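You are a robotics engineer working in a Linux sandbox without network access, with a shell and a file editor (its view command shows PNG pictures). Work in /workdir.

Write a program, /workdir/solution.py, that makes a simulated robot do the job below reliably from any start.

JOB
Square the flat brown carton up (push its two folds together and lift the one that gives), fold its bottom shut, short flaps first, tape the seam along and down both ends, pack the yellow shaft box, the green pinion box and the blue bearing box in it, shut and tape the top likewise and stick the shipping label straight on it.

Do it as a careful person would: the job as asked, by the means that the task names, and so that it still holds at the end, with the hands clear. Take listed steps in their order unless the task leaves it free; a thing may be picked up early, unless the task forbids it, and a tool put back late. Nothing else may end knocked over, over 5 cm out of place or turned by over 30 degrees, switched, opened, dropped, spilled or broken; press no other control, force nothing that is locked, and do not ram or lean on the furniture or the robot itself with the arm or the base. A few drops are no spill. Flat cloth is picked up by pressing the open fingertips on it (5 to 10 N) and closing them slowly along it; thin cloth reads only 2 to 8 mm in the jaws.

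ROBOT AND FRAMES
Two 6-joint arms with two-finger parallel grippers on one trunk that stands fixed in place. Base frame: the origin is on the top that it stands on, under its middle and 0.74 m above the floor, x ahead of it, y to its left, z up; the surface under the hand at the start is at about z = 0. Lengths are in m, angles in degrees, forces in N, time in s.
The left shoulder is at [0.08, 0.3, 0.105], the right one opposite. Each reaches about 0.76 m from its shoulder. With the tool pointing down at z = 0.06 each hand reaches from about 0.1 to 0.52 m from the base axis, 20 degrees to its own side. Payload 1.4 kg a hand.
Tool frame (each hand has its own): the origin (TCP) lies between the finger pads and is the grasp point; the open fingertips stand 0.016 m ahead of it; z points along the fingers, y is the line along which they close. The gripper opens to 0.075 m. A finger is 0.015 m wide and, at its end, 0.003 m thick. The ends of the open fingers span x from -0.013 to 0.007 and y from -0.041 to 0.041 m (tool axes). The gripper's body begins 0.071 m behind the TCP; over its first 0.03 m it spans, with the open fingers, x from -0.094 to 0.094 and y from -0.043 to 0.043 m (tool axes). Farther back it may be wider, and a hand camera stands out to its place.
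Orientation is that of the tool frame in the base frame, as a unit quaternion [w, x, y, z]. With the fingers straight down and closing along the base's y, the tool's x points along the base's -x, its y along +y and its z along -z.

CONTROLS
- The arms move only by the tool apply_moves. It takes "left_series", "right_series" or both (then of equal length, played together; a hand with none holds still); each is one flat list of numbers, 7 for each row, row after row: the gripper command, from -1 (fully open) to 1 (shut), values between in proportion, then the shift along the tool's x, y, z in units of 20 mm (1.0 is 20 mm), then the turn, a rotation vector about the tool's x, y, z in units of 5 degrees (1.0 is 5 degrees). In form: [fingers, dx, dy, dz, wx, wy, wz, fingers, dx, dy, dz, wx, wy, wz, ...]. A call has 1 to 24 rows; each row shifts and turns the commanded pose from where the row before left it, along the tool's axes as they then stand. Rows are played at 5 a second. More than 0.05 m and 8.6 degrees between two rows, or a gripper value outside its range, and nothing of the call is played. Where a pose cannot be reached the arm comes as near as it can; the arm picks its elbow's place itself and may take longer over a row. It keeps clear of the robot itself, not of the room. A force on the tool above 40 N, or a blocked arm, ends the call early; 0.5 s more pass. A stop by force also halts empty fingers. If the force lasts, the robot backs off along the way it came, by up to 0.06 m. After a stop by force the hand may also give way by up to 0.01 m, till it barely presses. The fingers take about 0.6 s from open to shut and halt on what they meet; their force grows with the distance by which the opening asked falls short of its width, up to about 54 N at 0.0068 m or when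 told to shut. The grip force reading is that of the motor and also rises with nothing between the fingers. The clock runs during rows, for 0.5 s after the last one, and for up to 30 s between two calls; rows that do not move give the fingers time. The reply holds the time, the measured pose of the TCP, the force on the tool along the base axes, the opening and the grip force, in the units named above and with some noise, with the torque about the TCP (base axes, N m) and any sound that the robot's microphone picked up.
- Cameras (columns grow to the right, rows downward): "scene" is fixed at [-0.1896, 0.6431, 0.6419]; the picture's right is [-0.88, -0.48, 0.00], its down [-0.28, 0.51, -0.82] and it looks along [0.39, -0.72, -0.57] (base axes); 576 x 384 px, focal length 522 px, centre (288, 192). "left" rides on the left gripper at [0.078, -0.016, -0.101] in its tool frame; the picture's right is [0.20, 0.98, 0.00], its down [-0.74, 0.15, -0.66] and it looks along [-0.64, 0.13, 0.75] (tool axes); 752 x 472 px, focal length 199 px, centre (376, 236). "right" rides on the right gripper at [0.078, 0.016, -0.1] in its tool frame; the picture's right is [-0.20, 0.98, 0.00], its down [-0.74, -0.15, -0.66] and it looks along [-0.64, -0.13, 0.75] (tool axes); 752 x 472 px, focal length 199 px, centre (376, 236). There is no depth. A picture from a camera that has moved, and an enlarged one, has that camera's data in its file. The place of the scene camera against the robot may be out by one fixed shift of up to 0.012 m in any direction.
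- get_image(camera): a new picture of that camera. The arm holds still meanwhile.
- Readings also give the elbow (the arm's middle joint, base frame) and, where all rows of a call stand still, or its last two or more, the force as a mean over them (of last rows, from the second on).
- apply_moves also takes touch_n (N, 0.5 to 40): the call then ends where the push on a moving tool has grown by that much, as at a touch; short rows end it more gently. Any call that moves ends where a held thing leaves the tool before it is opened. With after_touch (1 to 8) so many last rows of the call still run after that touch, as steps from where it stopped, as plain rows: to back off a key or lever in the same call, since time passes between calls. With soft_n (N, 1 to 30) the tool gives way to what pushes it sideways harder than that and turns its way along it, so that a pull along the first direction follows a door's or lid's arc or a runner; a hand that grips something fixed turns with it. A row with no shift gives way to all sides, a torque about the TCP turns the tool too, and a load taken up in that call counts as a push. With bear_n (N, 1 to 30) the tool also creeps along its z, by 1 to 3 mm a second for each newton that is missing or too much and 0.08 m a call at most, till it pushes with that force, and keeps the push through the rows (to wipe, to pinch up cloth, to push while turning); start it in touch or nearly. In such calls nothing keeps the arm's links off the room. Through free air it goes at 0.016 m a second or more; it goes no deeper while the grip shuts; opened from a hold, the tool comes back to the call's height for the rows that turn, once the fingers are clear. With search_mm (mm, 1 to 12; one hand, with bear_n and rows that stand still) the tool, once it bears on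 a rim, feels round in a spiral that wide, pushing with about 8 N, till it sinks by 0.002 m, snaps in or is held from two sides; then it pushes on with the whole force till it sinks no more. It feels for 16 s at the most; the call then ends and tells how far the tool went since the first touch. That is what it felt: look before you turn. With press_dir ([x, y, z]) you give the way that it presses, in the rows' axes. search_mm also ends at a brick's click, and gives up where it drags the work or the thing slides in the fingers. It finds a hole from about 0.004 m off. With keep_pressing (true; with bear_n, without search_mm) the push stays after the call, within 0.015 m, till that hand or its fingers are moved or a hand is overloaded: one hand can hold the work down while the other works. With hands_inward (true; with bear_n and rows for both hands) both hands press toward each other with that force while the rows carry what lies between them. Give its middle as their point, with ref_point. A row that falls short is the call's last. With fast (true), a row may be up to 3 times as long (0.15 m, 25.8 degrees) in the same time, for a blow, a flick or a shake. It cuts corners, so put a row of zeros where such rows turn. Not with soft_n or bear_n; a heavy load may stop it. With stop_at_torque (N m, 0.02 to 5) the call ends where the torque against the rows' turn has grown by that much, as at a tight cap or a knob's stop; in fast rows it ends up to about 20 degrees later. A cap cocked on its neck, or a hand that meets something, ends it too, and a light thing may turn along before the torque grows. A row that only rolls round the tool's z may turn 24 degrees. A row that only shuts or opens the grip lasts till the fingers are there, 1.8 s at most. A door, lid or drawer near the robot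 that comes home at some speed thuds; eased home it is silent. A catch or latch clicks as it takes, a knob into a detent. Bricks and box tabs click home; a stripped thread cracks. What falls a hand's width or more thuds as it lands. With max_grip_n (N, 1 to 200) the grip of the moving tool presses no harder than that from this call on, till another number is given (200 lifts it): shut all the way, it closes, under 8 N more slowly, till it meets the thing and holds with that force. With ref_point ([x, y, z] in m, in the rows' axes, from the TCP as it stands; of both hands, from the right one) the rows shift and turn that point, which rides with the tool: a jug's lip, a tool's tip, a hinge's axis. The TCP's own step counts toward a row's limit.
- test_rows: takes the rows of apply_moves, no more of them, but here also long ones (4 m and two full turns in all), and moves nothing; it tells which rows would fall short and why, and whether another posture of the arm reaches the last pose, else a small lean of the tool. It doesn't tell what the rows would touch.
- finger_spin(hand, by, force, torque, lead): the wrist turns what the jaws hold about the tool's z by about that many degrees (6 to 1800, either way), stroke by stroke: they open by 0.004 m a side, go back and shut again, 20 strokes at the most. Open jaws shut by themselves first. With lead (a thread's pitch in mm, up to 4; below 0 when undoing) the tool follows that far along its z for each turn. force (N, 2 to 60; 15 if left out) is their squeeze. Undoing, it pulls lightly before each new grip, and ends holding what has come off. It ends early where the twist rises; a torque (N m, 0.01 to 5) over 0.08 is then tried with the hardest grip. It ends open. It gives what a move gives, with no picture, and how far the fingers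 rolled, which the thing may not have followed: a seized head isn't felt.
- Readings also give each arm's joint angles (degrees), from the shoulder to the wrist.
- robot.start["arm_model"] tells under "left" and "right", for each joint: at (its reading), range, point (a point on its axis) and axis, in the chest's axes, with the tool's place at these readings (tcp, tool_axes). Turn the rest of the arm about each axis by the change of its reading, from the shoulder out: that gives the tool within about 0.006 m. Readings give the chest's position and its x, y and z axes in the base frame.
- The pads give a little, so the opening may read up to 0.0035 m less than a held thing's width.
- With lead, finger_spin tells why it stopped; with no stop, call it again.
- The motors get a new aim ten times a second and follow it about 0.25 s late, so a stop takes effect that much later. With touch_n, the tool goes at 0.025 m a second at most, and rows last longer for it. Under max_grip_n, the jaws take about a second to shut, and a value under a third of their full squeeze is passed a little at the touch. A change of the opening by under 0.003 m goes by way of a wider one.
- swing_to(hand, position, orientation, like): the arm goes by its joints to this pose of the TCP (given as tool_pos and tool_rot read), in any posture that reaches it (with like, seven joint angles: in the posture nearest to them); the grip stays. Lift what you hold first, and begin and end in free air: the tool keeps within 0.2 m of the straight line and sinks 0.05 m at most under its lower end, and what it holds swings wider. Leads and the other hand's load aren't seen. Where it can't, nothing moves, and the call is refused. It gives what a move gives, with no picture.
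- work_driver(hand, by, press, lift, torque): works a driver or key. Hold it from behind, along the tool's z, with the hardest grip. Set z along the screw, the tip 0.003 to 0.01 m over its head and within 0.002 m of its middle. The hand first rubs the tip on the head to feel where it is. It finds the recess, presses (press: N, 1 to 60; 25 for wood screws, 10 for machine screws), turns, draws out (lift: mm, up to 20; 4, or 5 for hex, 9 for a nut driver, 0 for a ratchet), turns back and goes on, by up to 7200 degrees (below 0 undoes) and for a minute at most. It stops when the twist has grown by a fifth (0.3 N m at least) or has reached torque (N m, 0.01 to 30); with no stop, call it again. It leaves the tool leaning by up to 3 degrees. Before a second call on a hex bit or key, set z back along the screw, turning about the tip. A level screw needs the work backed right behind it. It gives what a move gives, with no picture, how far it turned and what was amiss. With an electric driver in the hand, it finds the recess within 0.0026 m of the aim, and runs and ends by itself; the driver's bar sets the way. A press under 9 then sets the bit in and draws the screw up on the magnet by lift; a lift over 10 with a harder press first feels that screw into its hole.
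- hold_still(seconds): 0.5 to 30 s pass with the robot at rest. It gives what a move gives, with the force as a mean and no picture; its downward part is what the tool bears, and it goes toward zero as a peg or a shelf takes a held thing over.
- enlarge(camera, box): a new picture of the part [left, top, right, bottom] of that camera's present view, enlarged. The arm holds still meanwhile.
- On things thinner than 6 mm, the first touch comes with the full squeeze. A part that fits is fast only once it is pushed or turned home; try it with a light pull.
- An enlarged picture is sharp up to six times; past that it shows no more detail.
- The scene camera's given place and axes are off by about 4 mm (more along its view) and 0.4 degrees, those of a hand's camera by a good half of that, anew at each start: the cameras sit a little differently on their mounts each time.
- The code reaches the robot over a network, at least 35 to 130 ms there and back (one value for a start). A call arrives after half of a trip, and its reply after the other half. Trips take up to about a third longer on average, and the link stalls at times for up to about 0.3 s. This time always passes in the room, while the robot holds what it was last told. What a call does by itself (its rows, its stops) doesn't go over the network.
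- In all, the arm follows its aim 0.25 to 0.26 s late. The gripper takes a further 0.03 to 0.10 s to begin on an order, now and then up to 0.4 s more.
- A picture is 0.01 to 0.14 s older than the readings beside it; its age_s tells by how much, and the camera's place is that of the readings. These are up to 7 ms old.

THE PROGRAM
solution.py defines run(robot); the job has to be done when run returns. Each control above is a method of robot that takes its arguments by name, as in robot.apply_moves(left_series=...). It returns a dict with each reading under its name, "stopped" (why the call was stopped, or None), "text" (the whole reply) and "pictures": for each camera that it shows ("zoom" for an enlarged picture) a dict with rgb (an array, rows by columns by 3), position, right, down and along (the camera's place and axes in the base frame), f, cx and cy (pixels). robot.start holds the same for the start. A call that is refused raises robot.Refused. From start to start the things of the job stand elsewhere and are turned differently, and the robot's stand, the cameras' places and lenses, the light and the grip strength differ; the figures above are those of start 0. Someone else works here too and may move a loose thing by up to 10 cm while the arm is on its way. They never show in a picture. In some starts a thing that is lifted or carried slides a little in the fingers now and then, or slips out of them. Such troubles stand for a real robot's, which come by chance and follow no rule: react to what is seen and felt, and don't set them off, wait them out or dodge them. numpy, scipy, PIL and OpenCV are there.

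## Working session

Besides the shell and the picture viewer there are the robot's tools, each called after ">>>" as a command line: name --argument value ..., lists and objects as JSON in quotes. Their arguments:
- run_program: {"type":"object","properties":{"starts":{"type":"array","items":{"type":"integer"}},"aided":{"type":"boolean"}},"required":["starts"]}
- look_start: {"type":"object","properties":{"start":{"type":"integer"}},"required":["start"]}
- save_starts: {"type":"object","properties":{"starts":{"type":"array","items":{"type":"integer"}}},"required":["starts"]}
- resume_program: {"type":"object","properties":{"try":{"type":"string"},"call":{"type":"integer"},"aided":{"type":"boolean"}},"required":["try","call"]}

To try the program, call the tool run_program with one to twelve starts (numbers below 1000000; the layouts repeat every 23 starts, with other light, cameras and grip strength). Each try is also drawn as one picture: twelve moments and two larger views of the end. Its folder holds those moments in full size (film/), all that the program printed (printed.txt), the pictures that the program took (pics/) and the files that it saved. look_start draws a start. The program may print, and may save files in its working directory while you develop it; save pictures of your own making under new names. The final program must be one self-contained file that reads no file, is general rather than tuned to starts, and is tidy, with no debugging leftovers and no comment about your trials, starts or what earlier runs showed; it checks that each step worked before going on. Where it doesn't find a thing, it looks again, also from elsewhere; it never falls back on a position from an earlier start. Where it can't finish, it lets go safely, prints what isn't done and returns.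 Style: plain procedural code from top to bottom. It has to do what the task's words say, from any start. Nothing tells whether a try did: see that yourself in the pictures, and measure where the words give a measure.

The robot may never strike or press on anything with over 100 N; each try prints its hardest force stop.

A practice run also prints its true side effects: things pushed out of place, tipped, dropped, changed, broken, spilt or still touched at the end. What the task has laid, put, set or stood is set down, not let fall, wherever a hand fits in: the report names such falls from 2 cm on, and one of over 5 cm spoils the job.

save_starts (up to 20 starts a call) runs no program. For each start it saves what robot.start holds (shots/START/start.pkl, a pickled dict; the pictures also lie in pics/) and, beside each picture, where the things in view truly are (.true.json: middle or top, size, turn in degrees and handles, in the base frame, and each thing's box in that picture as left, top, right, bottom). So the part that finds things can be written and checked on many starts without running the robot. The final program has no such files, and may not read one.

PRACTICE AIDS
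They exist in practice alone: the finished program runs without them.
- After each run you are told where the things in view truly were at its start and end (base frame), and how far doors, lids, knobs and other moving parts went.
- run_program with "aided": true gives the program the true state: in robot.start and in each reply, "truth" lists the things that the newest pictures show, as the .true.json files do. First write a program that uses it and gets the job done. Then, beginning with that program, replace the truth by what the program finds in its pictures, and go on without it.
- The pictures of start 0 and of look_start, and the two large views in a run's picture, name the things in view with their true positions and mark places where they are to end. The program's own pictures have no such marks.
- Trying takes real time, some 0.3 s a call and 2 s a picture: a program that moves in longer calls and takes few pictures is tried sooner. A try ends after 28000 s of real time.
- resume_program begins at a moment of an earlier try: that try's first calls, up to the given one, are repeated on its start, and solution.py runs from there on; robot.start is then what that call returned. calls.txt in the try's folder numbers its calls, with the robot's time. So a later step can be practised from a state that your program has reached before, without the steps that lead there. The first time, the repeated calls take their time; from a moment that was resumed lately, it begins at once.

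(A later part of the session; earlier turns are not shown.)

```bash
cd /workdir && cat src/motion.py src/pictures.py
```

```text
# ---------------------------------------------------------------- moving

STATE = {}
AIM, GRIP, LOAD = {}, {}, {}        # for each hand: commanded pose, commanded opening, balls of what it holds
WORLD = {}                          # for each thing: the blocks to keep clear of
STIFFNESS = np.array([80.0, 80.0, 80.0, 10.0, 10.0, 10.0])     # of the joints, N m per radian


class Slipped(Trouble):
    """A held thing left the fingers."""


def note(reply):
    STATE["reply"] = reply
    return reply


def tool(hand):
    """The tool's pose as the motors read it."""
    reply = STATE["reply"]
    w, x, y, z = reply[hand + "_tool_rot"]
    return pose(reply[hand + "_tool_pos"], Rotation.from_quat([x, y, z, w]).as_matrix())


def opening(hand):
    return STATE["reply"][hand + "_width"]


def force(hand):
    reply = STATE["reply"]
    return np.array(reply.get(hand + "_mean force", reply[hand + "_ft_force"]))


def lag(hand, point=TIP):
    """How far a point of the tool is from where it was told to be."""
    return at(tool(hand), point) - at(AIM[hand], point)


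def connect(robot):
    STATE["robot"] = robot
    note(robot.start)
    for hand in SIDE:
        AIM[hand], GRIP[hand], LOAD[hand] = tool(hand), 0.075, np.zeros((0, 4))


def placing(point, R, local=TIP):
    """The tool pose with axes R that brings a point of the tool to a place."""
    return pose(point - R @ np.asarray(local, float), R)


def reachable(hand, T):
    """The pose itself, or the one that the joints' limits allow in its stead."""
    q, margin = inverse(hand, T)
    if margin >= 0.5:
        return T
    print("clipped", hand, T[:3, 3].round(3), q.round(0), round(margin, 1))  # DBG
    if margin < -15:
        raise Trouble(f"the {hand} arm does not reach")
    low, high = joint_limits(hand)
    low[2] = 24
    return forward(hand, np.clip(q, low + 0.6, high - 0.6))[0]


def pressing(hand, T, *loads):
    """The command that makes the soft arm stand at T while it exerts forces, each given with its point."""
    q = inverse(hand, T)[0]
    _, (shoulder, elbow, wrist, centre) = forward(hand, q)
    across = heading(q[0] + 90)
    axes = np.array([Z, across, across, across, unit(np.cross(centre - wrist, across)), -T[:3, 2]])
    points = np.array([arm_base(hand), shoulder, elbow, wrist, centre, centre])
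    torque = sum(np.cross(axes, point - points) @ push for point, push in loads)
    low, high = joint_limits(hand)
    return forward(hand, np.clip(q + np.degrees(torque / STIFFNESS), low + 1, high - 1))[0]


def aim_after_stop(hand, path, why):
    """Where the commanded pose lies after a call was ended early."""
    row = re.search(r"row (\d+)", why)
    here = tool(hand)
    if not row or "row's line" not in why:
        return here
    k = min(int(row.group(1)), len(path) - 1)
    along = [blend(path[i - 1], path[i], s) for i in range(max(1, k - 2), k + 1) for s in np.linspace(0, 1, 21)]
    return min(along, key=lambda T: np.hypot(*(np.array(gap(T, here)) * (1, 0.001))))


def play(tracks, **options):
    """Play equally long lists of poses, one pose a row. Returns why it stopped early, or None."""
    count = len(next(iter(tracks.values())))
    size = int(np.ceil(count / np.ceil(count / 24)))
    for first in range(0, count, size):
        series, paths = {}, {}
        for hand, poses in tracks.items():
            paths[hand] = [AIM[hand]]
            for T in poses[first:first + size]:
                T = reachable(hand, T)
                stride = np.max(np.array(gap(paths[hand][-1], T)) / (0.048, 8.4)) / (3 if options.get("fast") else 1)
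                paths[hand].append(blend(paths[hand][-1], T, 1 / max(1.0, stride)))
            rows = []
            for A, B in zip(paths[hand], paths[hand][1:]):
                step = inv(A) @ B
                rows += [1 - GRIP[hand] / 0.0375, *(step[:3, 3] / 0.02), *(np.degrees(rotvec(step[:3, :3])) / 5)]
            series[hand + "_series"] = [float(v) for v in rows]
        reply = note(STATE["robot"].apply_moves(**series, **options))
        why = reply["stopped"]
        for hand, path in paths.items():
            AIM[hand] = aim_after_stop(hand, path, why) if why else path[-1]
            if "out of reach" in reply["text"]:
                AIM[hand] = tool(hand)
        if why:
            if "as was asked" not in why: print("   stop:", why)  # DBG
            if "left the tool" in why:
                raise Slipped("it slipped out of the fingers")
            return why
    return None


def move(goals, speed=0.15, turn=35.0, **options):
    """Take one or both hands along straight lines through their poses, in step with each other."""
    goals = {hand: np.reshape(poses, (-1, 4, 4)) for hand, poses in goals.items()}
    tracks = {hand: [AIM[hand]] for hand in goals}
    for k in range(len(next(iter(goals.values())))):
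        gaps = np.array([gap(tracks[hand][-1], goals[hand][k]) for hand in goals])
        rows = max(1, int(np.ceil(5 * np.max(gaps / (speed, turn)) - 0.01)))
        for hand in goals:
            begin = tracks[hand][-1]
            tracks[hand] += [blend(begin, goals[hand][k], (i + 1) / rows) for i in range(rows)]
    return play({hand: poses[1:] for hand, poses in tracks.items()}, **options)


def go(hand, goals, speed=0.15, turn=35.0, **options):
    return move({hand: goals}, speed, turn, **options)


def nudge(hand, shift, speed=0.15, **options):
    return go(hand, shifted(AIM[hand], shift), speed, **options)


def feel(hand, T, way, before=0.012, beyond=0.018):
    """Bring the hand along a way on to what it should just touch at T; returns the shift at which it did."""
    go(hand, shifted(T, -before * way))
    depths = [-1.0]
    for _ in range(6):
        stopped = go(hand, shifted(T, beyond * way), 0.025, touch_n=5)
        depths.append((at(tool(hand), TIP) - at(T, TIP)) @ way)
        if not stopped or depths[-1] - depths[-2] < 0.002:
            break
    print("   touch", np.round(depths[1:], 4), bool(stopped))  # DBG
    return depths[-1] * way


def jaws(hand, width, **options):
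    GRIP[hand] = width
    play({hand: [AIM[hand]]}, **options)
    return opening(hand)


# ---------------------------------------------------------------- finding a way through free air

JOINT_WEIGHT = np.array([1.0, 1.0, 1.0, 0.8, 0.8, 0.6])


def gripper_balls(hand):
    return np.vstack([finger_balls(max(GRIP[hand], opening(hand))), palm_balls(hand), LOAD[hand]])


def body_now(hand):
    return arm_balls(hand, inverse(hand, tool(hand))[0], gripper_balls(hand))


def things(*but):
    return [b for name, blocks in WORLD.items() if name not in but for b in blocks]


def off_itself(hand, balls):
    """The gripper's distance from its own upper arm and foot, and the whole arm's from the mast."""
    foot = string_of(arm_base(hand), arm_base(hand) - 0.07 * Z, 0.045, 2)
    return np.minimum.reduce([off_balls(balls[..., :-18, :], balls[..., -7:, :]), off_balls(balls[..., :-14, :], foot),
                              off_balls(balls, MAST)]) - 0.01


def joint_line(a, b, step):
    return np.linspace(a, b, 2 + int(np.linalg.norm((b - a) * JOINT_WEIGHT) / step))


def plan(hand, target, wanted=0.025):
    """Joint angles that lead to a target and keep clear of everything, as far as the two ends themselves do."""
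    gripper, blocks, other = gripper_balls(hand), things(), body_now(OTHER[hand])
    ends = np.array([inverse(hand, AIM[hand])[0], target])

    def room(q):
        balls = arm_balls(hand, q, gripper)
        return np.stack([off_blocks(balls[:, :-3], blocks), off_table(balls), off_balls(balls, other), off_itself(hand, balls)], -1)

    def free(q):
        away = np.linalg.norm((q[:, None] - ends) * JOINT_WEIGHT, axis=-1)
        needed = np.minimum(wanted, np.min(at_ends - 0.004 + 0.0007 * away[..., None], 1))
        back, margin = inverse(hand, forward(hand, q)[0])
        return np.all(room(q) >= needed, -1) & (np.abs(back - q).max(-1) < 1) & (margin > np.minimum(1, away.min(1) - 3))

    at_ends = room(ends)
    random, (low, high) = np.random.default_rng(0), joint_limits(hand)
    for count, spread in ((0, 0), (100, 15), (200, 30), (400, 55)):
        samples = ends[0] + random.random((count, 1)) * (ends[1] - ends[0]) + random.normal(0, spread, (count, 6))
        lifted = [inverse(hand, shifted(T, d))[0] for T in forward(hand, ends)[0] for d in (0.05 * Z, 0.12 * Z, -0.05 * T[:3, 2])]
        samples = np.clip(np.vstack([samples, lifted]), low + 3, high - 3)
        nodes = np.vstack([ends, samples[free(samples)]])
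        cost = np.linalg.norm((nodes[:, None] - nodes) * JOINT_WEIGHT, axis=-1) + 8
        tried = set()
        for _ in range(30 + 2 * count):
            before = dijkstra(cost, indices=1, return_predecessors=True)[1]
            if before[0] < 0:
                break
            path = [0]
            while path[-1] != 1:
                path.append(before[path[-1]])
            for a, b in zip(path, path[1:]):
                if (a, b) not in tried and not free(joint_line(nodes[a], nodes[b], 3.0)).all():
                    cost[a, b] = cost[b, a] = 0
                    break
                tried.add((a, b))
            else:
                return nodes[path]
    if wanted > 0.01:
        return plan(hand, target, 0.008)
    raise Trouble(f"the {hand} arm finds no free way")


def settle(hand):
    """In free air a light hand is where it was told to be; if it seems not to be, the reckoning has strayed."""
    distance, angle = gap(tool(hand), AIM[hand])
    if len(LOAD[hand]) == len(GUN_BALLS) or (distance < 0.007 and angle < 1.6):
        return False
    print(f"   settle {hand} {distance:.3f} {angle:.1f}")  # DBG
    AIM[hand] = tool(hand)
    return True


def travel(hand, goal):
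    """Move a hand through free air to a pose or to joint angles; gently if it holds something."""
    target = inverse(hand, reachable(hand, goal))[0] if np.shape(goal) == (4, 4) else np.asarray(goal, float)
    loaded = len(LOAD[hand]) > 0
    settle(hand)
    corners = plan(hand, target)
    poses = []
    for a, b in zip(corners, corners[1:]):
        fine = forward(hand, np.linspace(a, b, 11))[0]
        steps = np.array([gap(A, B) for A, B in zip(fine, fine[1:])]) / ((0.04, 8.0) if loaded else (0.06, 13.0))
        rows = int(np.ceil(max(10 * steps.max(), np.abs(b - a).max() / 14, 0.1)))
        poses += list(forward(hand, np.linspace(a, b, rows + 1)[1:])[0])
    if play({hand: poses}, fast=not loaded):
        raise Trouble(f"the {hand} arm met something on its way")
    if settle(hand):
        go(hand, poses[-1])


def rest_pose(hand):
    return np.array([5.0 * SIDE[hand], -25, 95, 65, 0, 0])


# ---------------------------------------------------------------- choosing how to hold the hand

def touching(point, R, push, width):
    """The tool poses with axes R at which the fingers, coming along push, just touch at a point."""
    balls = finger_balls(width)[:8]
    way = np.einsum("...ji,...j->...i", R, np.broadcast_to(push, R.shape[:-1]))
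    ahead = np.max(way @ balls[:, :3].T + balls[:, 3], -1) - way @ TIP
    return placing(point - ahead[..., None] * push, R)


def awkwardness(hand, options, width, blocks, others=None, load=np.zeros((0, 4))):
    """For each option (a row of poses, each with its blocks) how near it comes to joint limits and to things."""
    gripper = np.vstack([finger_balls(width), palm_balls(hand)])
    gripper[:, 3] -= np.maximum(0, 0.028 - 0.25 * (TIP[2] - gripper[:, 2]))
    q, margin = inverse(hand, options)
    margin = np.where(np.abs(np.diff(q, axis=1)).max((1, 2), initial=0) > 75, -90, margin.min(1))
    cost = 100 - margin
    best = np.argsort(-margin)[:600]
    best = best[margin[best] > 0]
    room = np.ones(len(best))
    for k in range(options.shape[1] if len(best) else 0):
        balls = arm_balls(hand, q[best, k], np.vstack([gripper, load]))
        itself = off_itself(hand, balls)
        room = np.minimum.reduce([room, off_blocks(balls[:, :-3], blocks[k]), off_table(balls), np.where(itself < 0.005, -1, itself)])
        if others is not None:
            room = np.minimum(room, off_balls(balls, others[k]))
    cost[best] = np.exp(-margin[best] / 9) + np.exp(-np.maximum(room, -0.03) / 0.009)
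    STATE["why"] = margin, dict(zip(best, room))  # DBG
    return cost


def best_option(hand, options, width, blocks, others=None, extra=0.0):
    cost = awkwardness(hand, options, width, blocks, others) + extra
    k = np.argmin(cost)
    print(f"   option {hand} {k} cost {cost[k]:.2f} margin {STATE['why'][0][k]:.0f} room {STATE['why'][1].get(k, 0):.3f}")  # DBG
    if cost[k] > 6:
        raise Trouble(f"the {hand} hand has no room")
    return options[k]


def best_track(hand, options, width, blocks, extra=0.0, others=None):
    """For each waypoint which of its optional poses to take, so that the joints move little in between."""
    cost = extra + np.array([awkwardness(hand, poses[:, None], width, [b], others) for poses, b in zip(options, blocks)])
    q = inverse(hand, options)[0]
    total, before = cost[0], []
    for k in range(1, len(options)):
        steps = total[:, None] + np.sum(((q[k - 1, :, None, 3:] - q[k, None, :, 3:]) / 70) ** 2, -1)
        before.append(np.argmin(steps, 0))
        total = np.min(steps, 0) + cost[k]
    picks = [np.argmin(total)]
    for links in reversed(before):
        picks.insert(0, links[picks[0]])
    print(f"   track {hand}", np.array(picks), cost[range(len(picks)), picks].round(1))  # DBG
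    if cost[range(len(picks)), picks].max() > 6:
        raise Trouble(f"the {hand} hand has no room")
    return picks


def best_pair(options, width, blocks, extra=None):
    """One option for each hand, so that the two also keep clear of each other."""
    costs, picks, bodies = {}, {}, {}
    for hand in SIDE:
        cost = awkwardness(hand, options[hand], width, blocks) + (extra[hand] if extra else 0)
        order = np.argsort(cost)[:400]
        picks[hand] = np.concatenate([order[:12], order[12:60:4], order[60::16]])
        costs[hand] = cost[picks[hand]]
        gripper = np.vstack([finger_balls(width)[::2], palm_balls(hand)])
        bodies[hand] = arm_balls(hand, inverse(hand, options[hand][picks[hand]])[0], gripper)[..., :-10, :]
    room = np.array([off_balls(body, bodies["right"]).min(-1) for body in bodies["left"]])
    total = costs["left"][:, None] + costs["right"] + np.exp(-np.maximum(room - 0.008, -0.03) / 0.009)
    i, j = np.unravel_index(np.argmin(total), total.shape)
    print(f"   pair {picks['left'][i]} {picks['right'][j]} cost {costs['left'][i]:.2f} {costs['right'][j]:.2f} room {room[i, j]:.3f}")  # DBG
    if total[i, j] > 8:
        raise Trouble("the hands have no room")
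    return {"left": options["left"][picks["left"][i]], "right": options["right"][picks["right"][j]]}


# ---------------------------------------------------------------- pictures

def camera_pose(picture):
    R = np.column_stack([picture["right"], picture["down"], picture["along"]])
    return pose(picture["position"], Rotation.from_matrix(R).as_matrix())


def project(picture, points):
    p = at(inv(picture["pose"]), points)
    return p[..., :2] / np.maximum(p[..., 2:], 1e-3) * picture["f"] + (picture["cx"] - 0.5, picture["cy"] - 0.5)


def rays(picture, pixels):
    xy = (np.asarray(pixels, float) - (picture["cx"] - 0.5, picture["cy"] - 0.5)) / picture["f"]
    return np.concatenate([xy, np.ones_like(xy[..., :1])], -1) @ picture["pose"][:3, :3].T


def on_level(picture, pixels, height):
    d, eye = rays(picture, pixels), picture["pose"][:3, 3]
    return eye + d * ((height - eye[2]) / np.minimum(d[..., 2:], -1e-3))


def take(camera, box=None):
    robot = STATE["robot"]
    if box is None:
        reply = robot.get_image(camera=camera)
    else:
        reply = robot.enlarge(camera=camera, box=[int(round(v)) for v in box])
    if "truth" in reply: STATE["truth"] = reply["truth"]; SEEN.update(truth())  # DBG
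    picture = reply["pictures"][camera if box is None else "zoom"]
    return dict(picture, pose=camera_pose(picture), camera=camera)
```

```bash
cd /workdir && cat src/carton.py src/aid.py src/steps.py src/dbg.py src/dbgtail.py exp/e8.py exp/e11.py mk.sh pr.sh
```

```text
# ---------------------------------------------------------------- handling the carton

CARTON = {"K": None, "corner": 2.0, "bottom": [0.0] * 4, "top": [0.0] * 4}
END = {"bottom": -1, "top": 1}


def carton_at(**changes):
    return carton_blocks(**{**CARTON, **changes})


def set_carton(**changes):
    CARTON.update(changes)
    WORLD["carton"] = carton_at()


def on_table(K, height=0.0):
    lowest = min(T[2, 3] - np.abs(T[2, :3]) @ half for T, half in carton_at(K=K))
    return shifted(K, (height - lowest) * Z)


def facing(K, long):
    """Which of the two long or the two short walls is on each hand's side."""
    k = int(long)
    if (K @ carton_walls(90)[k][0])[1, 0] < 0:
        k += 2
    return {"left": k, "right": (k + 2) % 4}


def squeeze_plan(goal, long):
    K = CARTON["K"]
    path = np.array([K] + [on_table(blend(K, goal, s), 0.02) for s in np.linspace(0, 1, 7)] + [goal])
    toward, tilt = grid(np.arange(0, 360, 10), [-56, -49, -42, -35, -28, 28, 35, 42, 49, 56])
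    holds, options, outward = touching(np.zeros(3), pointing(toward, tilt, 0), -Z, 0.06), {}, {}
    for hand, k in facing(path[4], long).items():
        walls = path @ carton_walls(CARTON["corner"])[k][0]
        options[hand], outward[hand] = walls @ (pose(X * CARD / 2, frame(X, Y)) @ holds)[:, None], walls[:, :3, 0]
    extra = 0.4 * sin(toward) ** 4 + ((np.abs(tilt) - 45) / 35) ** 2
    return best_pair(options, 0.06, [carton_at(K=T) + things("carton") for T in path], dict.fromkeys(SIDE, extra)), outward


def carry(goal, long):
    """Take the carton between both hands by two opposite walls and set it down in another pose."""
    goal = on_table(goal)
    tracks, outward = squeeze_plan(goal, long)
    for hand in SIDE:
        GRIP[hand] = 0.06
        travel(hand, shifted(tracks[hand][0], 0.03 * outward[hand][0]))
    pressed = {hand: [pressing(hand, shifted(T, -0.006 * out), (at(T, TIP), -6 * out)) for T, out in zip(tracks[hand], outward[hand])]
               for hand in SIDE}
    move({hand: [tracks[hand][0], pressed[hand][0]] for hand in SIDE}, 0.06)
    sh("squeeze")  # DBG
    move({hand: pressed[hand][1:5] for hand in SIDE}, 0.06, 22)
    sh("half")  # DBG
    move({hand: pressed[hand][5:] for hand in SIDE}, 0.06, 22)
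    sh("carried")  # DBG
    move({hand: [tracks[hand][-1], shifted(tracks[hand][-1], 0.03 * outward[hand][-1])] for hand in SIDE}, 0.06)
    set_carton(K=goal)


def hinge_frame(end, k):
    """A flap's hinge: x outward, z along the open flap."""
    T, _, height = carton_walls(CARTON["corner"])[k]
    return CARTON["K"] @ T @ pose(END[end] * height / 2 * Z, rot(X, 0 if end == "top" else 180))


def fold_plan(end, long, angles, radius=0.06):
    askew, tilt, roll = grid(np.arange(-60, 61, 10), np.arange(20, 61, 5), np.arange(-30, 31, 15))
    options, outward = {}, {}
    for hand, k in facing(CARTON["K"], long).items():
        F = hinge_frame(end, k) @ pose(R=rot(Y, -angles))
        outward[hand] = F[:, :3, 0]
        axes = pointing(bearing(-hinge_frame(end, k)[:3, 0]) + askew, tilt, roll)[:, None]
        options[hand] = touching((F @ [CARD / 2, 0, radius, 1])[:, :3], np.repeat(axes, len(angles), 1), -outward[hand], 0.0)
    blocks = [carton_at(**{end: [a if k % 2 == long else now for k, now in enumerate(CARTON[end])]}) for a in angles]
    extra = (askew / 80) ** 2 + (roll / 80) ** 2
    return best_pair(options, 0.0, [b + things("carton") for b in blocks], {hand: extra for hand in SIDE}), outward

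BOXES = {"yellow shaft box": (0.165, 0.036, 0.034), "green pinion box": (0.054, 0.054, 0.03), "blue bearing box": (0.052, 0.052, 0.02)}
PLACE = {}
def put(name, T, size):
    PLACE[name] = T
    WORLD[name] = [block(T, size)]
def see_box(name, camera):
    take(camera); t = truth().get(name)
    if t: put(name, pose(t['centre'], rot(Z, t['yaw'])), BOXES[name])
    return bool(t)
def see_carton():
    c = true_carton()
    if not c['fresh']: take('scene'); c = true_carton()
    set_carton(K=c['K'], corner=c['corner'], bottom=list(c['bottom']), top=list(c['top']))
def set_gun(t):
    PLACE['gun'] = pose(t['centre'], rot(Z, t['yaw'])) @ pose([0.1415,-0.0505,0]); WORLD['gun'] = [block(pose(t['centre'], rot(Z, t['yaw'])), t['size'])]
def see_gun(camera):
    take(camera); t = truth().get('red tape gun')
    if t: set_gun(t)
    return bool(t)
def survey():
    if 'scene' not in STATE['robot'].start['pictures']:
        for c in ('left','right','scene'): take(c)
    see_carton()
    for n, t in SEEN.items():
        if n in BOXES or n in ('leaflet','label feeder'): put(n, pose(t['centre'], rot(Z, t['yaw'])), t['size'])
    if 'red tape gun' in SEEN: set_gun(SEEN['red tape gun'])
    STATE['taper'] = 'left' if 'gun' not in PLACE or PLACE['gun'][1,3] > 0 else 'right'
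    STATE['packer'] = OTHER[STATE['taper']]
def find_boxes():
    hand = STATE['packer']
    if all(n in PLACE for n in BOXES): return
    travel(hand, pose([0.3, 0.25*SIDE[hand], 0.2], pointing(-10*SIDE[hand], 15, 0)))
    for n in BOXES:
        if n not in PLACE: see_box(n, hand)


# ---------------------------------------------------------------- the small boxes

def box_holds(name, T):
    """The tool poses from above that take a box across its width."""
    size = BOXES[name]
    turns = np.arange(0, 360, 180 if size[0] > 0.07 else 90)
    return T @ pose((0, 0, max(0.021, size[2] - 0.008) - size[2] / 2), pointing(turns, 0, 0))


def box_balls(name, held):
    length, width, height = BOXES[name]
    ends = np.array([length - height, 0, 0]) / 2
    rows = [string_of(-ends + y * Y, ends + y * Y, 0.55 * height, 3) for y in ((height - width) / 2, (width - height) / 2)]
    return carried(held, np.vstack(rows))


def pick_box(name, places):
    """Take a box so that it can be set down at one of the places. Returns the tool's pose for that."""
    hand = STATE["packer"]
    GRIP[hand] = 0.075
    for _ in range(4):
        seen = PLACE[name]
        holds = box_holds(name, seen)
        ends = np.array([place @ inv(seen) @ holds for place in places])
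        cost = awkwardness(hand, np.stack([holds, shifted(holds, 0.07 * Z)], 1), 0.075, [things(name)] * 2)
        cost = cost + awkwardness(hand, ends.reshape(-1, 1, 4, 4), 0.07, [things(name)]).reshape(len(places), -1)
        i, j = np.unravel_index(np.argmin(cost), cost.shape)
        travel(hand, shifted(holds[j], 0.06 * Z))
        if see_box(name, hand) and gap(PLACE[name], seen)[0] < 0.02:
            break
    hold = min(box_holds(name, PLACE[name]), key=lambda T: gap(T, holds[j])[1])
    GRIP[hand] = min(0.075, BOXES[name][1] + 0.022)
    go(hand, [shifted(hold, 0.04 * Z), hold], 0.08)
    jaws(hand, 0.0, max_grip_n=30)
    LOAD[hand] = box_balls(name, inv(hold) @ PLACE[name])
    del WORLD[name]
    nudge(hand, 0.06 * Z)
    if abs(opening(hand) - BOXES[name][1]) > 0.008:
        raise Slipped(f"the {name} is not in the fingers")
    return places[i], ends[i, j]


def move_box(name, places):
    hand = STATE["packer"]
    for _ in range(4):
        try:
            place, end = pick_box(name, places)
            travel(hand, shifted(end, 0.05 * Z))
            go(hand, shifted(end, 0.012 * Z))
            go(hand, shifted(end, -0.002 * Z), 0.04)
        except Slipped:
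            LOAD[hand] = np.zeros((0, 4))
            see_box(name, hand) or see_box(name, "scene")
            continue
        jaws(hand, min(0.075, BOXES[name][1] + 0.016))
        LOAD[hand] = np.zeros((0, 4))
        put(name, place, BOXES[name])
        nudge(hand, 0.05 * Z)
        return
    raise Trouble(f"the {name} could not be moved")


def outline(T, size):
    x, y = grid(np.linspace(-0.5, 0.5, 7) * size[0], np.linspace(-0.5, 0.5, 3) * size[1])
    return carried(T, np.column_stack([x, y, 0 * x, 0 * x]))


def clear_the_middle():
    """Set the small boxes aside, in front of the packing arm."""
    side = SIDE[STATE["packer"]]
    for name in BOXES:
        if np.min(side * outline(PLACE[name], BOXES[name])[:, 1]) > 0.255:
            continue
        size = BOXES[name]
        spots = [flat_pose(x, side * y, yaw, size[2] / 2) for x, y, yaw in zip(*grid(np.arange(0.2, 0.321, 0.02), (0.3, 0.33, 0.37), (0, 90, 180, 270)))]
        spots = [T for T in spots if size[0] < 0.07 or (abs(T[0, 0]) > 0.9 and 0.23 < T[0, 3] < 0.27 and abs(T[1, 3]) > 0.32)]
        room = np.array([min(0.035, off_blocks(outline(T, size), things(name))) + 0.1 * side * T[1, 3] for T in spots])
        move_box(name, [T for T, r in zip(spots, room) if r > room.max() - 0.002])


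# ---------------------------------------------------------------- squaring the carton up

WORK = np.array([0.25, 0.0, 0.0])


def lying_frame():
    """On the table under the wall that the carton lies on, x toward the fold that rises."""
    x, y, _ = carton_at()[1][0][:3, 3]
    return flat_pose(x, y, bearing(CARTON["K"][:3, 0]))


def draw_to_middle():
    """Slide the flat carton under two fingertips to where both hands reach its folds."""
    goal = pose(WORK + 0.01 * X, rot(Z, 90 * SIDE[STATE["taper"]])) @ pose(-0.055 * X)
    for _ in range(3):
        C = lying_frame()
        if gap(C, goal)[0] < 0.02 and gap(C, goal)[1] < 4:
            return
        path = np.array([blend(C, goal, s) for s in np.linspace(0, 1, 5)])
        options, extra = {}, {}
        for hand, spots in ((STATE["taper"], (0.11, 0.15, 0.19)), (STATE["packer"], (-0.09, -0.06))):
            x, y, toward, tilt, roll = grid(spots, (-0.03, 0.03), np.arange(0, 360, 30), (10, 25, 40), (-60, 0, 60))
            options[hand] = path @ placing(np.column_stack([x, y, 0 * x + 0.013]), pointing(toward, tilt, roll))[:, None]
            extra[hand], GRIP[hand] = tilt / 200 - np.abs(x), 0.0
        tracks = best_pair(options, 0.0, [things("carton")] * 5, extra)
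        for hand in SIDE:
            travel(hand, shifted(tracks[hand][0], 0.04 * Z))
            tracks[hand] = shifted(tracks[hand], feel(hand, tracks[hand][0], -Z))
        ways = {hand: unit(track[-1, :3, 3] - track[0, :3, 3]) for hand, track in tracks.items()}
        move({hand: [pressing(hand, T, (at(T, TIP), -6 * Z + 3 * ways[hand] * (k > 0))) for k, T in enumerate(track)]
              for hand, track in tracks.items()}, 0.06)
        sh("dragged")  # DBG
        move({hand: [track[-1], shifted(track[-1], 0.05 * Z)] for hand, track in tracks.items()})
        see_carton()


def square_up():
    """Stop one fold with a hand, push the other one up and over, and bend the corners past square so that they stay."""
    pusher, stopper = STATE["taper"], STATE["packer"]
    C = lying_frame()
    along = C[:3, 0]
    GRIP[stopper] = GRIP[pusher] = 0.0
    stops = placing(at(C, (-0.133, 0, 0.002)), pointing(bearing(along) + 5 * SIDE[stopper], [22, 40], 90 * SIDE[stopper]))
    travel(stopper, shifted(stops[0], 0.04 * Z))
    stops = shifted(stops, feel(stopper, stops[0], -Z) - 0.004 * Z)
    go(stopper, stops[0])
    sh("stop", [stopper])  # DBG

    angles = np.array([2, 5, 10, 20, 32, 45, 60, 75, 90, 105, 120, 135])
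    folds = at(C, np.column_stack([LENGTH / 2 + 0.172 * cos(angles), 0 * angles, CARD + 0.172 * sin(angles)]))
    ways = unit(at(C, (-LENGTH / 2, 0, 0)) - folds)
    pushes = np.interp(angles, (2, 5, 10, 60, 90, 135), (5, 7, 10, 10, 7, 5))[:, None] * ways
    askew, tilt, lean, roll = grid((-10, 0, 10), np.arange(-10, 31, 5), np.arange(-30, 31, 10), (-90, 90))
    axes = rot(along, lean) @ pointing(bearing(-along) + askew, tilt, roll)
    options = placing((folds + 0.003 * along)[:, None], axes, TIP - 0.003 * Z)
    extra = [((tilt - np.interp(a, (10, 75), (25, 0))) / (6 + a / 4)) ** 2 + (lean / (10 + a)) ** 2 + (askew / 30) ** 2 for a in angles]
    track = options[range(len(angles)), best_track(pusher, shifted(options, 0.01 * (Z + along)), 0.0, [things("carton")] * len(angles), extra)]
    beside = shifted(track[0], 0.012 * along)
    travel(pusher, shifted(beside, 0.04 * Z))
    track = shifted(track, feel(pusher, beside, -Z, 0.006, 0.024) + 0.006 * Z)
    track = shifted(track, feel(pusher, track[0], -along, 0.012, 0.04))
    pressed = np.array([pressing(pusher, T, (at(T, TIP), push)) for T, push in zip(track, pushes)])
    sh("in")  # DBG
    for k in range(8):
        go(pusher, pressed[k], 0.06)
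        sh(str(angles[k]))  # DBG
    move({pusher: pressed[8], stopper: stops[1]}, 0.07)
    for _ in range(1):
        go(pusher, pressed[9:], 0.1)
        note(STATE["robot"].hold_still(seconds=10))
        sh("136")  # DBG
        go(pusher, track[-2:7:-1], 0.12)
        sh("back")  # DBG
    go(pusher, shifted(track[8], 0.1 * along))
    nudge(stopper, 0.05 * Z - 0.04 * along)
    see_carton()

import time, pickle, json
np.set_printoptions(precision=4, suppress=True, linewidth=200)
T0 = time.time()
import builtins
def print(*a):
    with open('log.txt', 'a') as f: builtins.print(*a, file=f)
SEEN = {}
def truth():
    t = {t['name'].replace('flat brown carton','c'): t for t in STATE.get('truth') or []}
    return t
_note = note
def note(reply):
    if 'truth' in reply:
        STATE['truth'] = reply['truth']; SEEN.update(truth())
    odd = [l for l in reply['text'].splitlines() if not re.match(r'(clock|left_|right_|chest|stopped|stops so far|(left|right) joints allow)', l)]
    if odd: print('   TEXT', f"{reply['clock']:.0f}", ' / '.join(odd)[:300])
    return _note(reply)
REC = []
_play = play
def play(tracks, **o):
    why = _play(tracks, **o)
    r = STATE['reply']
    for h in tracks: REC.append((h, r['clock'], AIM[h], tool(h), r[h+'_ft_force'], r[h+'_ft_torque'], why))
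    return why
WN = ('right','front','left','back')
CT = dict(corner=2.0, bottom=[0.]*4, top=[0.]*4)
def true_carton():
    """K, corner, bottom, top from the truth"""
    t = truth()
    for n in ('left','right','back'):
        if f'c {n} wall' in t: CT['corner'] = 180 - t[f'c {n} wall']['now'] if n == 'back' else t[f'c {n} wall']['now']
    for e in ('bottom','top'):
        for k, n in enumerate(WN):
            if f'c {n} {e} flap' in t: CT[e][k] = t[f'c {n} {e} flap']['now']
    B = carton_blocks(pose(), CT['corner'], CT['bottom'], CT['top']); a, b = [], []
    for k, n in enumerate(WN):
        w = t.get('c' if n == 'front' else f'c {n} wall')
        if w: a.append(B[k][0][:3,3]); b.append(w['centre'])
        for j, e, s in ((4,'bottom',-1),(8,'top',1)):
            w = t.get(f'c {n} {e} flap')
            if w:
                a += [B[j+k][0][:3,3], at(B[j+k][0], -s*FLAP/2*Z)]; b += [w['centre'], w['pivot']]
    if len(a) >= 4:
        a, b = np.array(a), np.array(b)
        if np.linalg.svd(a - a.mean(0))[1][1] > 0.03:
            R, rs = Rotation.align_vectors(b - b.mean(0), a - a.mean(0)); R = R.as_matrix()
            CT['K'] = pose(b.mean(0) - R @ a.mean(0), R); CT['res'] = rs; CT['fresh'] = True
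            return CT
    CT['fresh'] = False
    return CT
def cs():
    c = true_carton(); t = truth()
    if not c['fresh']: return '(no carton)'
    K = c['K']; f = lambda e: ','.join(f"{c[e][k]:.0f}" + ('' if f'c {n} {e} flap' in t else '?') for k, n in enumerate(WN))
    up = K[2,:3]; k = np.argmax(np.abs(up))
    return f"K{K[:3,3].round(3)} yaw{bearing(K[:3,0] if k else K[:3,1]):.0f} up{'+' if up[k]>0 else '-'}{'xyz'[k]}~{np.degrees(np.arccos(min(1,abs(up[k])))):.0f} c{c['corner']:.0f} b[{f('bottom')}] t[{f('top')}]" + (f" RES{c['res']:.3f}" if c['res'] > 0.008 else '')
def sh(tag, hands=('left','right'), things=True):
    r = STATE['reply']
    s = f"[{r['clock']:.0f}s/{time.time()-T0:.0f}] {tag}:"
    for h in hands:
        s += f" {h[0]}{np.round(at(tool(h),TIP),3)} e{np.round(lag(h)*1000).astype(int)} {gap(tool(h),AIM[h])[1]:.0f}d F{np.round(force(h)).astype(int)}" + (f" w{opening(h):.4f}" if abs(opening(h)-GRIP[h])>0.001 else '')
    print(re.sub(r' +', ' ', s + (' | ' + cs() if things and truth() else '')).replace('[ ','['))
def zoom(p, size=0.5):
    sc = STATE.get('scene0')
    if sc is None:
        sc = STATE['robot'].start['pictures'].get('scene')
        sc = dict(sc, pose=camera_pose(sc)) if sc else take('scene')
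        STATE['scene0'] = sc
    u, v = project(sc, p); w = size / 2 * sc['f'] / np.linalg.norm(sc['pose'][:3,3] - p); w = min(w, 288); h = w * 2 / 3
    u = np.clip(u, w, 576 - w); v = np.clip(v, h, 384 - h)
    return take('scene', [u - w, v - h, u + w, v + h])
def tp(p, head=0, tilt=0, roll=0):
    return pose(p, pointing(head, tilt, roll))
def chk(hand, Ts):
    for T in np.reshape(Ts, (-1,4,4)):
        q, m = inverse(hand, T)
        if m < 1: print('UNREACHABLE', hand, T[:3,3], q.round(0), round(m,1))
    return Ts
KNOWN=('yellow shaft box','green pinion box','blue bearing box','label feeder','leaflet','shipping label')
def others():
    for n,t in truth().items():
        if n not in KNOWN and not n.startswith('c ') and n!='c': print('      ',{k:v for k,v in t.items() if k not in ('size','foot_top_z') or 'gun' not in n})
    r=STATE['reply']; e={k: v for k, v in r.items() if k not in ('truth','text','pictures','clock','stopped') and not k.startswith(('left','right','chest','stop'))}
    if e: print('      ',e)
def true_world():
    for n, t in SEEN.items():
        if n != 'c' and not n.startswith('c ') and 'size' in t and 'centre' in t: WORLD[n] = [block(pose(t['centre'], rot(Z, t['yaw'])), t['size'])]
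    c = true_carton()
    if 'K' in c: WORLD['carton'] = carton_blocks(c['K'], c['corner'], c['bottom'], c['top'])
    return c
L, R = ['left'], ['right']
def sync():
    c = true_world()
    if not c['fresh']: take('scene'); c = true_world()
    set_carton(K=c['K'], corner=c['corner'], bottom=list(c['bottom']), top=list(c['top'])); return c['K']
def pic(size=0.7): zoom(CARTON['K'][:3,3]+0.05*Z,size)
def wait(t): note(STATE['robot'].hold_still(seconds=t))

_run = run
def run(robot):
    import traceback
    try: _run(robot)
    except Exception: print(''.join([l for l in traceback.format_exc().splitlines(True) if '^^' not in l and '~~' not in l][-9:])[-1200:])
    pickle.dump(REC, open('rec.pkl', 'wb'))
def run(robot):
    connect(robot); survey(); find_boxes(); sh('start',[])
    clear_the_middle(); sh('cleared',[]); print({n:PLACE[n][:2,3].round(2) for n in BOXES})
    draw_to_middle(); square_up(); sh('squared',[])
    carry(pose(WORK,rot(Z,90)@rot(X,180)),False); see_carton(); sh('flipped'); pic()
    ang=np.arange(0,136,15.)
    tr,out=fold_plan('bottom',0,ang)
    for h in SIDE:
        GRIP[h]=0.0; travel(h,shifted(tr[h][0],0.03*out[h][0]))
    sh('ready')
    def to(ks): move({h:tr[h][ks] for h in SIDE},0.08)
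    for k in (0,2,4,6,8,9):
        to([max(k-1,0),k]); sh(f'fold {ang[k]}')
    pic()
    def up(): to([8,6,4,2,1]); sh('free',[])
    up()
    for t in (0.5,8):
        to([2,4,6,8,9]); move({h:shifted(AIM[h],-0.01*out[h][9]) for h in SIDE}); wait(t); sh('held'); up()
    wait(5); sh('wait',[])
    pic()
def run(robot):
    connect(robot); GRIP['left']=GRIP['right']=0.06; survey()
    ang=np.arange(0,151,15.)
    tr,out=fold_plan('bottom',0,ang,0.072)
    pr={h:np.array([pressing(h,T,(at(T,TIP),-o*np.interp(a,(0,30,90),(1,4,4.5)))) for T,o,a in zip(tr[h],out[h],ang)]) for h in SIDE}
    for h in SIDE:
        GRIP[h]=0.0; travel(h,shifted(tr[h][0],0.03*out[h][0]))
    def to(ks,P=pr): move({h:P[h][ks] for h in SIDE},0.08)
    def rel():
        s=''
        for h,k in facing(CARTON['K'],0).items():
            c=true_carton(); F=c['K']@inv(CARTON['K'])@hinge_frame('bottom',k); p=at(inv(F),at(tool(h),TIP)); s+=f" {h} r{np.hypot(p[0],p[2]):.3f} a{np.degrees(np.arctan2(-p[0],p[2])):.0f} y{p[1]:.3f}"
        print('       ',s)
    for k in range(len(ang)):
        to([k])
        if k%2==0 or k>6: sh(f'fold {ang[k]}'); rel()
    def up(): to([8,6,4,3],tr); sh('free',[])
    up()
    for t in (3,10,20):
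        to([4,6,8,9,10]); wait(t); sh('held'); rel(); up()
    wait(10); sh('wait',[])
    pic()
#!/bin/bash
# usage: mk.sh exp.py  -> solution.py = lib + debug + experiment
cd /workdir
cat $(cat parts.txt) src/dbg.py "$@" src/dbgtail.py > solution.py
python3 -c "import ast;ast.parse(open('/workdir/solution.py').read())"
date +%T
#!/bin/bash
cd /workdir; d=$(ls -d runs/$1* | sort -t/ -k2 -n | tail -1); echo $d; cat $d/printed.txt $d/log.txt
```

```bash
cd /workdir && ls runs | tail -15; tail -8 runs/031_start5/calls.txt; cat runs/031_start5/printed.txt | tail -30; ls runs/031_start5; cat off.py dry.py sheet.py
```

```text
020_start1
020_start19
020_start5
021_start1
021_start5
022_start5
023_start19
024_start5
025_start5
026_start5
027_start5
028_start5
029_start5
030_start5
031_start5
110 185.0 s hold_still
111 188.3 s apply_moves
112 191.3 s apply_moves
113 211.9 s hold_still
114 215.1 s apply_moves
115 225.7 s hold_still
116 225.8 s get_image
117 225.9 s enlarge
calls.txt
film
film.png
log.txt
pics
printed.txt
rec.pkl
solution.py
# offline helpers
import json,glob,pickle,sys,os
from PIL import Image
for f in open('/workdir/parts.txt').read().split(): exec(open('/workdir/'+f).read())
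np.set_printoptions(precision=4,suppress=True,linewidth=200)
def load(path):
    path=sorted(glob.glob('/workdir/'+path))[0].rsplit('.',1)[0]
    d=json.load(open(path+'.json')); d['rgb']=np.array(Image.open(path+'.png').convert('RGB')); d['pose']=camera_pose(d); return d
def tp(p, head=0, tilt=0, roll=0):
    return pose(p, rot(Z, head) @ rot(Y, 180 - tilt) @ rot(Z, -roll))
def save(im,name='a'): Image.fromarray(im).save(f'/workdir/v/{name}.png')
def fake(ql=None,qr=None):
    """offline robot state"""
    r={'clock':0}
    for h,q in (('left',ql),('right',qr)):
        T=forward(h,rest_pose(h) if q is None else q)[0]; x,y,z,w=Rotation.from_matrix(T[:3,:3]).as_quat()
        r[h+'_tool_pos']=T[:3,3]; r[h+'_tool_rot']=[w,x,y,z]; r[h+'_width']=0.0; AIM[h]=T; GRIP[h]=0.075; LOAD[h]=np.zeros((0,4))
    STATE['reply']=r
def cam(eye,look=(0.22,0,0.12),f=700,W=480,H=400):
    z=unit(np.subtract(look,eye)); R=frame(z,-Z if abs(z[2])<0.99 else -X); return dict(pose=pose(eye,R),f=f,cx=W/2,cy=H/2,W=W,H=H)
def render(c,balls,blocks):
    W,H=c['W'],c['H']; d=unit(rays(c,np.stack(np.meshgrid(np.arange(W),np.arange(H)),-1))); e=c['pose'][:3,3]
    t=np.where(d[...,2]<0,-e[2]/np.minimum(d[...,2],-1e-6),9); P=e+d*t[...,None]
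    im=np.zeros((H,W,3))+(150+20*((np.floor(P[...,0]*10)+np.floor(P[...,1]*10))%2))[...,None]; dep=t.copy(); light=unit([0.3,-0.5,0.8])
    for T,h in blocks:
        o=at(inv(T),e); dd=d@T[:3,:3]; dd=np.where(np.abs(dd)<1e-9,1e-9,dd); t1=(-h-o)/dd; t2=(h-o)/dd; lo=np.minimum(t1,t2); tn=lo.max(-1); ok=(tn<np.maximum(t1,t2).min(-1))&(tn<dep)&(tn>0)
        s=0.55+0.45*np.abs(T[:3,:3].T@light)[lo.argmax(-1)]; im[ok]=s[ok][:,None]*[220,160,90]; dep[ok]=tn[ok]
    for B,col in zip(balls,([90,120,255],[90,220,120],[255,80,80],[200,200,200])):
        for b in B:
            u,v=project(c,b[:3]); r=b[3]*c['f']/max(0.05,np.linalg.norm(b[:3]-e))*1.4+2; sl=np.s_[max(0,int(v-r)):max(0,int(v+r)),max(0,int(u-r)):max(0,int(u+r))]
            m=d[sl]@(b[:3]-e); disc=m**2-np.sum((b[:3]-e)**2)+b[3]**2; tn=m-np.sqrt(np.maximum(disc,0)); ok=(disc>0)&(tn<dep[sl])
            n=(e+d[sl]*tn[...,None]-b[:3])/b[3]; im[sl][ok]=(0.6+0.4*(n@light))[ok][:,None]*col; dep[sl][ok]=tn[ok]
    return im.clip(0,255).astype(np.uint8)
def body(hand,T,w=0.0,load=np.zeros((0,4))):
    return arm_balls(hand,inverse(hand,T)[0],np.vstack([finger_balls(w),palm_balls(hand),load]))
# kinematic dry run: python3 dry.py START [-q]
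import sys,json,pickle,time,builtins
start=int(sys.argv[1]); quiet='-q' in sys.argv
exec(compile(open('/workdir/solution.py').read(),'solution.py','exec'))
def print(*a):
    s=' '.join(map(str,a))
    if not quiet or any(w in s for w in ('clipped','Error','Trouble','File','not done')): builtins.print(s[:170])
class Fake:
    class Refused(Exception): pass
    def __init__(s):
        s.start=pickle.load(open(f'/workdir/shots/{start}/start.pkl','rb'))
        s.truth={}
        for c in ('scene','left','right'):
            for t in json.load(open(f'/workdir/shots/{start}/pics/000_{c}.true.json'))['things']: s.truth[t['name']]=t
        s.start['truth']=list(s.truth.values()); s.r=dict(s.start); STATE['reply']=s.r; s.T={h:tool(h) for h in SIDE}; s.calls=0
    def reply(s):
        s.calls+=1
        for h in SIDE:
            x,y,z,w=Rotation.from_matrix(s.T[h][:3,:3]).as_quat(); s.r[h+'_tool_pos']=s.T[h][:3,3].copy(); s.r[h+'_tool_rot']=[w,x,y,z]
        s.r['text']=''; return dict(s.r)
    def apply_moves(s,fast=False,**k):
        for h in SIDE:
            if h+'_series' in k:
                rows=np.reshape(k[h+'_series'],(-1,7))
                for r in rows:
                    if np.linalg.norm(r[1:4])*0.02>0.05*(3 if fast else 1) or np.linalg.norm(r[4:])*5>8.6*(3 if fast else 1) or abs(r[0])>1: raise s.Refused(f'row {r}')
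                    s.T[h]=s.T[h]@pose(r[1:4]*0.02,turned_by(np.radians(r[4:]*5)))
                s.r[h+'_width']=(1-r[0])*0.0375
                if r[0]>0.99:
                    near=[n for n in BOXES if n in PLACE and np.linalg.norm(PLACE[n][:3,3]-s.T[h][:3,3])<0.03]
                    if near: s.w=BOXES[near[0]][1]
                    elif 'gun' in PLACE and gap(PLACE['gun']@GUN_HOLD,s.T[h])[0]<0.03: s.w=0.022
                    elif not len(LOAD[h]): continue
                    s.r[h+'_width']=s.w
        s.r['clock']+=len(rows)*0.2+0.6; return s.reply()
    def hold_still(s,seconds): s.r['clock']+=seconds; return s.reply()
    def get_image(s,camera): return {'pictures':{camera:s.start['pictures'][camera]}}
    def enlarge(s,camera,box): return {'pictures':{'zoom':s.start['pictures'][camera]}}
_sc=see_carton
def see_carton(*a,**k):
    if CARTON['K'] is None: return _sc()
    who=sys._getframe(1).f_code.co_name; C=lying_frame()
    if who=='draw_to_middle': set_carton(K=sys._getframe(1).f_locals['goal']@inv(C)@CARTON['K'])
    if who=='square_up': set_carton(corner=88.,K=pose(C[:3,3]+0.089*Z,CARTON['K'][:3,:3]))
def see_box(n,c):
    if n not in PLACE: put(n,flat_pose(0.3,-0.3,0,0.01),BOXES[n])
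    return True
def sh(tag,*a): print(f"[{STATE['reply']['clock']:.0f}s/{time.time()-T0:.0f}]",tag)
import os; os.chdir('/tmp')
f=Fake(); run(f); builtins.print(start,'clock',round(f.r['clock']),'calls',f.calls,'cpu',round(time.time()-T0))
import sys,glob,os
from PIL import Image, ImageDraw
# usage: sheet.py [run-prefix|-] [cols] [first] [last] [width] [pattern]
a=sys.argv[1:]+[None]*6
run=sorted(glob.glob('/workdir/runs/'+(a[0] if a[0] and a[0]!='-' else '')+'*'),key=lambda p:int(os.path.basename(p).split('_')[0]))[-1]
cols=int(a[1] or 3); W=int(a[4] or 576)
fs=sorted(glob.glob(run+'/'+(a[5] or 'pics/*.png')))
fs=[f for f in fs if '/pics/000_' not in f]
fs=fs[int(a[2] or 0):int(a[3] or 999)]
H=W*2//3
S=Image.new('RGB',(cols*W,max(8,H*((len(fs)+cols-1)//cols))))
for k,f in enumerate(fs):
    im=Image.open(f).convert('RGB'); s=min(W/im.width,H/im.height); im=im.resize((int(im.width*s),int(im.height*s)),Image.LANCZOS)
    ImageDraw.Draw(im).text((3,3),os.path.basename(f)[:-4],fill=(255,255,0))
    S.paste(im,((k%cols)*W,(k//cols)*H))
S.save('/workdir/v/a.png'); print(run,len(fs),S.size)
```

```bash
cd /workdir && ls start0/pics v | head -50; nproc; free -g
```

```text
start0/pics:
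000_left.json
000_left.png
000_right.json
000_right.png
000_scene.json
000_scene.png

v:
a.png
all0.png
all1.png
b.png
s0.png
2
               total        used        free      shared  buff/cache   available
Mem:               3           0           3           0           0           3
Swap:              0           0           0
```

```bash
cd /workdir && sed -n 86,117p runs/031_start5/calls.txt | tr '\n' ';'; cat runs/031_start5/log.txt | tail -20; python3 sheet.py 031 1 0 9 900
```

```text
86 134.9 s apply_moves;87 138.4 s apply_moves;88 140.0 s apply_moves;89 140.1 s get_image;90 140.2 s get_image;91 140.3 s get_image;92 142.6 s apply_moves;93 146.9 s apply_moves;94 148.1 s apply_moves;95 149.2 s apply_moves;96 150.2 s apply_moves;97 151.2 s apply_moves;98 152.2 s apply_moves;99 153.3 s apply_moves;100 154.3 s apply_moves;101 155.3 s apply_moves;102 156.3 s apply_moves;103 157.3 s apply_moves;104 158.3 s apply_moves;105 161.6 s apply_moves;106 164.6 s apply_moves;107 168.2 s hold_still;108 171.4 s apply_moves;109 174.4 s apply_moves;110 185.0 s hold_still;111 188.3 s apply_moves;112 191.3 s apply_moves;113 211.9 s hold_still;114 215.1 s apply_moves;115 225.7 s hold_still;116 225.8 s get_image;117 225.9 s enlarge;         left r0.063 a84 y0.005 right r0.063 a86 y-0.003
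[155s/167] fold 105.0: l[0.268 0.056 0.167] e[8 -13 15] 5d F[1 -3 3] r[0.256 -0.054 0.17 ] e[10 14 18] 5d F[1 2 3] | K[0.264 0.003 0.136] yaw87 up-z~0 c92 b[129,-0,116,-0] t[-0,2,1,-1]
         left r0.071 a104 y0.003 right r0.065 a102 y-0.000
[156s/169] fold 120.0: l[0.264 0.063 0.149] e[5 -15 14] 4d F[1 -3 4] r[0.253 -0.061 0.149] e[8 17 15] 5d F[1 3 4] | K[0.264 0.003 0.137] yaw87 up-z~0 c92 b[145,-0,137,-0] t[-0,2,1,-1]
         left r0.071 a119 y0.007 right r0.067 a121 y-0.003
[157s/172] fold 135.0: l[0.266 0.067 0.144] e[6 -24 24] 7d F[0 -5 6] r[0.255 -0.069 0.14 ] e[9 20 20] 6d F[-1 4 6] | K[0.265 0.004 0.136] yaw87 up-z~0 c92 b[149,-0,148,-0] t[-0,2,1,-1]
         left r0.071 a124 y0.006 right r0.065 a132 y-0.003
[158s/174] fold 150.0: l[0.271 0.065 0.146] e[11 -38 37] 11d F[-2 -8 9] r[0.261 -0.067 0.143] e[14 36 34] 11d F[0 7 9] | K[0.27 0.003 0.136] yaw87 up-z~0 c92 b[146,-0,144,-0] t[-0,6,1,-5]
         left r0.071 a122 y0.007 right r0.066 a128 y-0.002
[162s/180] free: | K[0.264 0.005 0.137] yaw87 up-z~0 c92 b[83,-0,81,-0] t[-0,2,1,-0]
[168s/193] held: l[0.272 0.066 0.145] e[12 -37 36] 11d F[-2 -7 9] r[0.263 -0.067 0.143] e[16 36 34] 11d F[-1 6 8] | K[0.273 0.005 0.136] yaw87 up-z~0 c92 b[147,-0,144,-0] t[-0,7,1,-6]
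         left r0.071 a122 y0.009 right r0.064 a128 y-0.003
[171s/200] free: | K[0.268 0.007 0.137] yaw87 up-z~0 c92 b[87,-0,85,-0] t[-0,2,1,-0]
[185s/225] held: l[0.272 0.068 0.146] e[12 -35 37] 12d F[-2 -7 9] r[0.262 -0.066 0.145] e[14 37 36] 11d F[-1 6 7] | K[0.277 0.006 0.136] yaw87 up-z~0 c92 b[146,-0,144,-0] t[-0,8,1,-6]
         left r0.071 a122 y0.012 right r0.062 a127 y-0.008
[188s/232] free: | K[0.27 0.008 0.137] yaw87 up-z~0 c91 b[88,-0,86,-0] t[-0,2,1,-0]
[212s/277] held: l[0.272 0.068 0.144] e[12 -35 35] 11d F[-2 -7 8] r[0.263 -0.064 0.145] e[16 39 36] 12d F[-1 6 8] | K[0.279 0.008 0.136] yaw87 up-z~0 c91 b[147,-0,143,-0] t[-0,7,1,-6]
         left r0.072 a123 y0.014 right r0.063 a127 y-0.009
[215s/284] free: | K[0.272 0.009 0.137] yaw88 up-z~0 c90 b[88,-0,87,-0] t[-0,2,1,-0]
[226s/297] wait: | K[0.272 0.009 0.137] yaw88 up-z~0 c90 b[88,-0,87,-0] t[-0,2,1,-0]
/workdir/runs/031_start5 5 (900, 3000)
```

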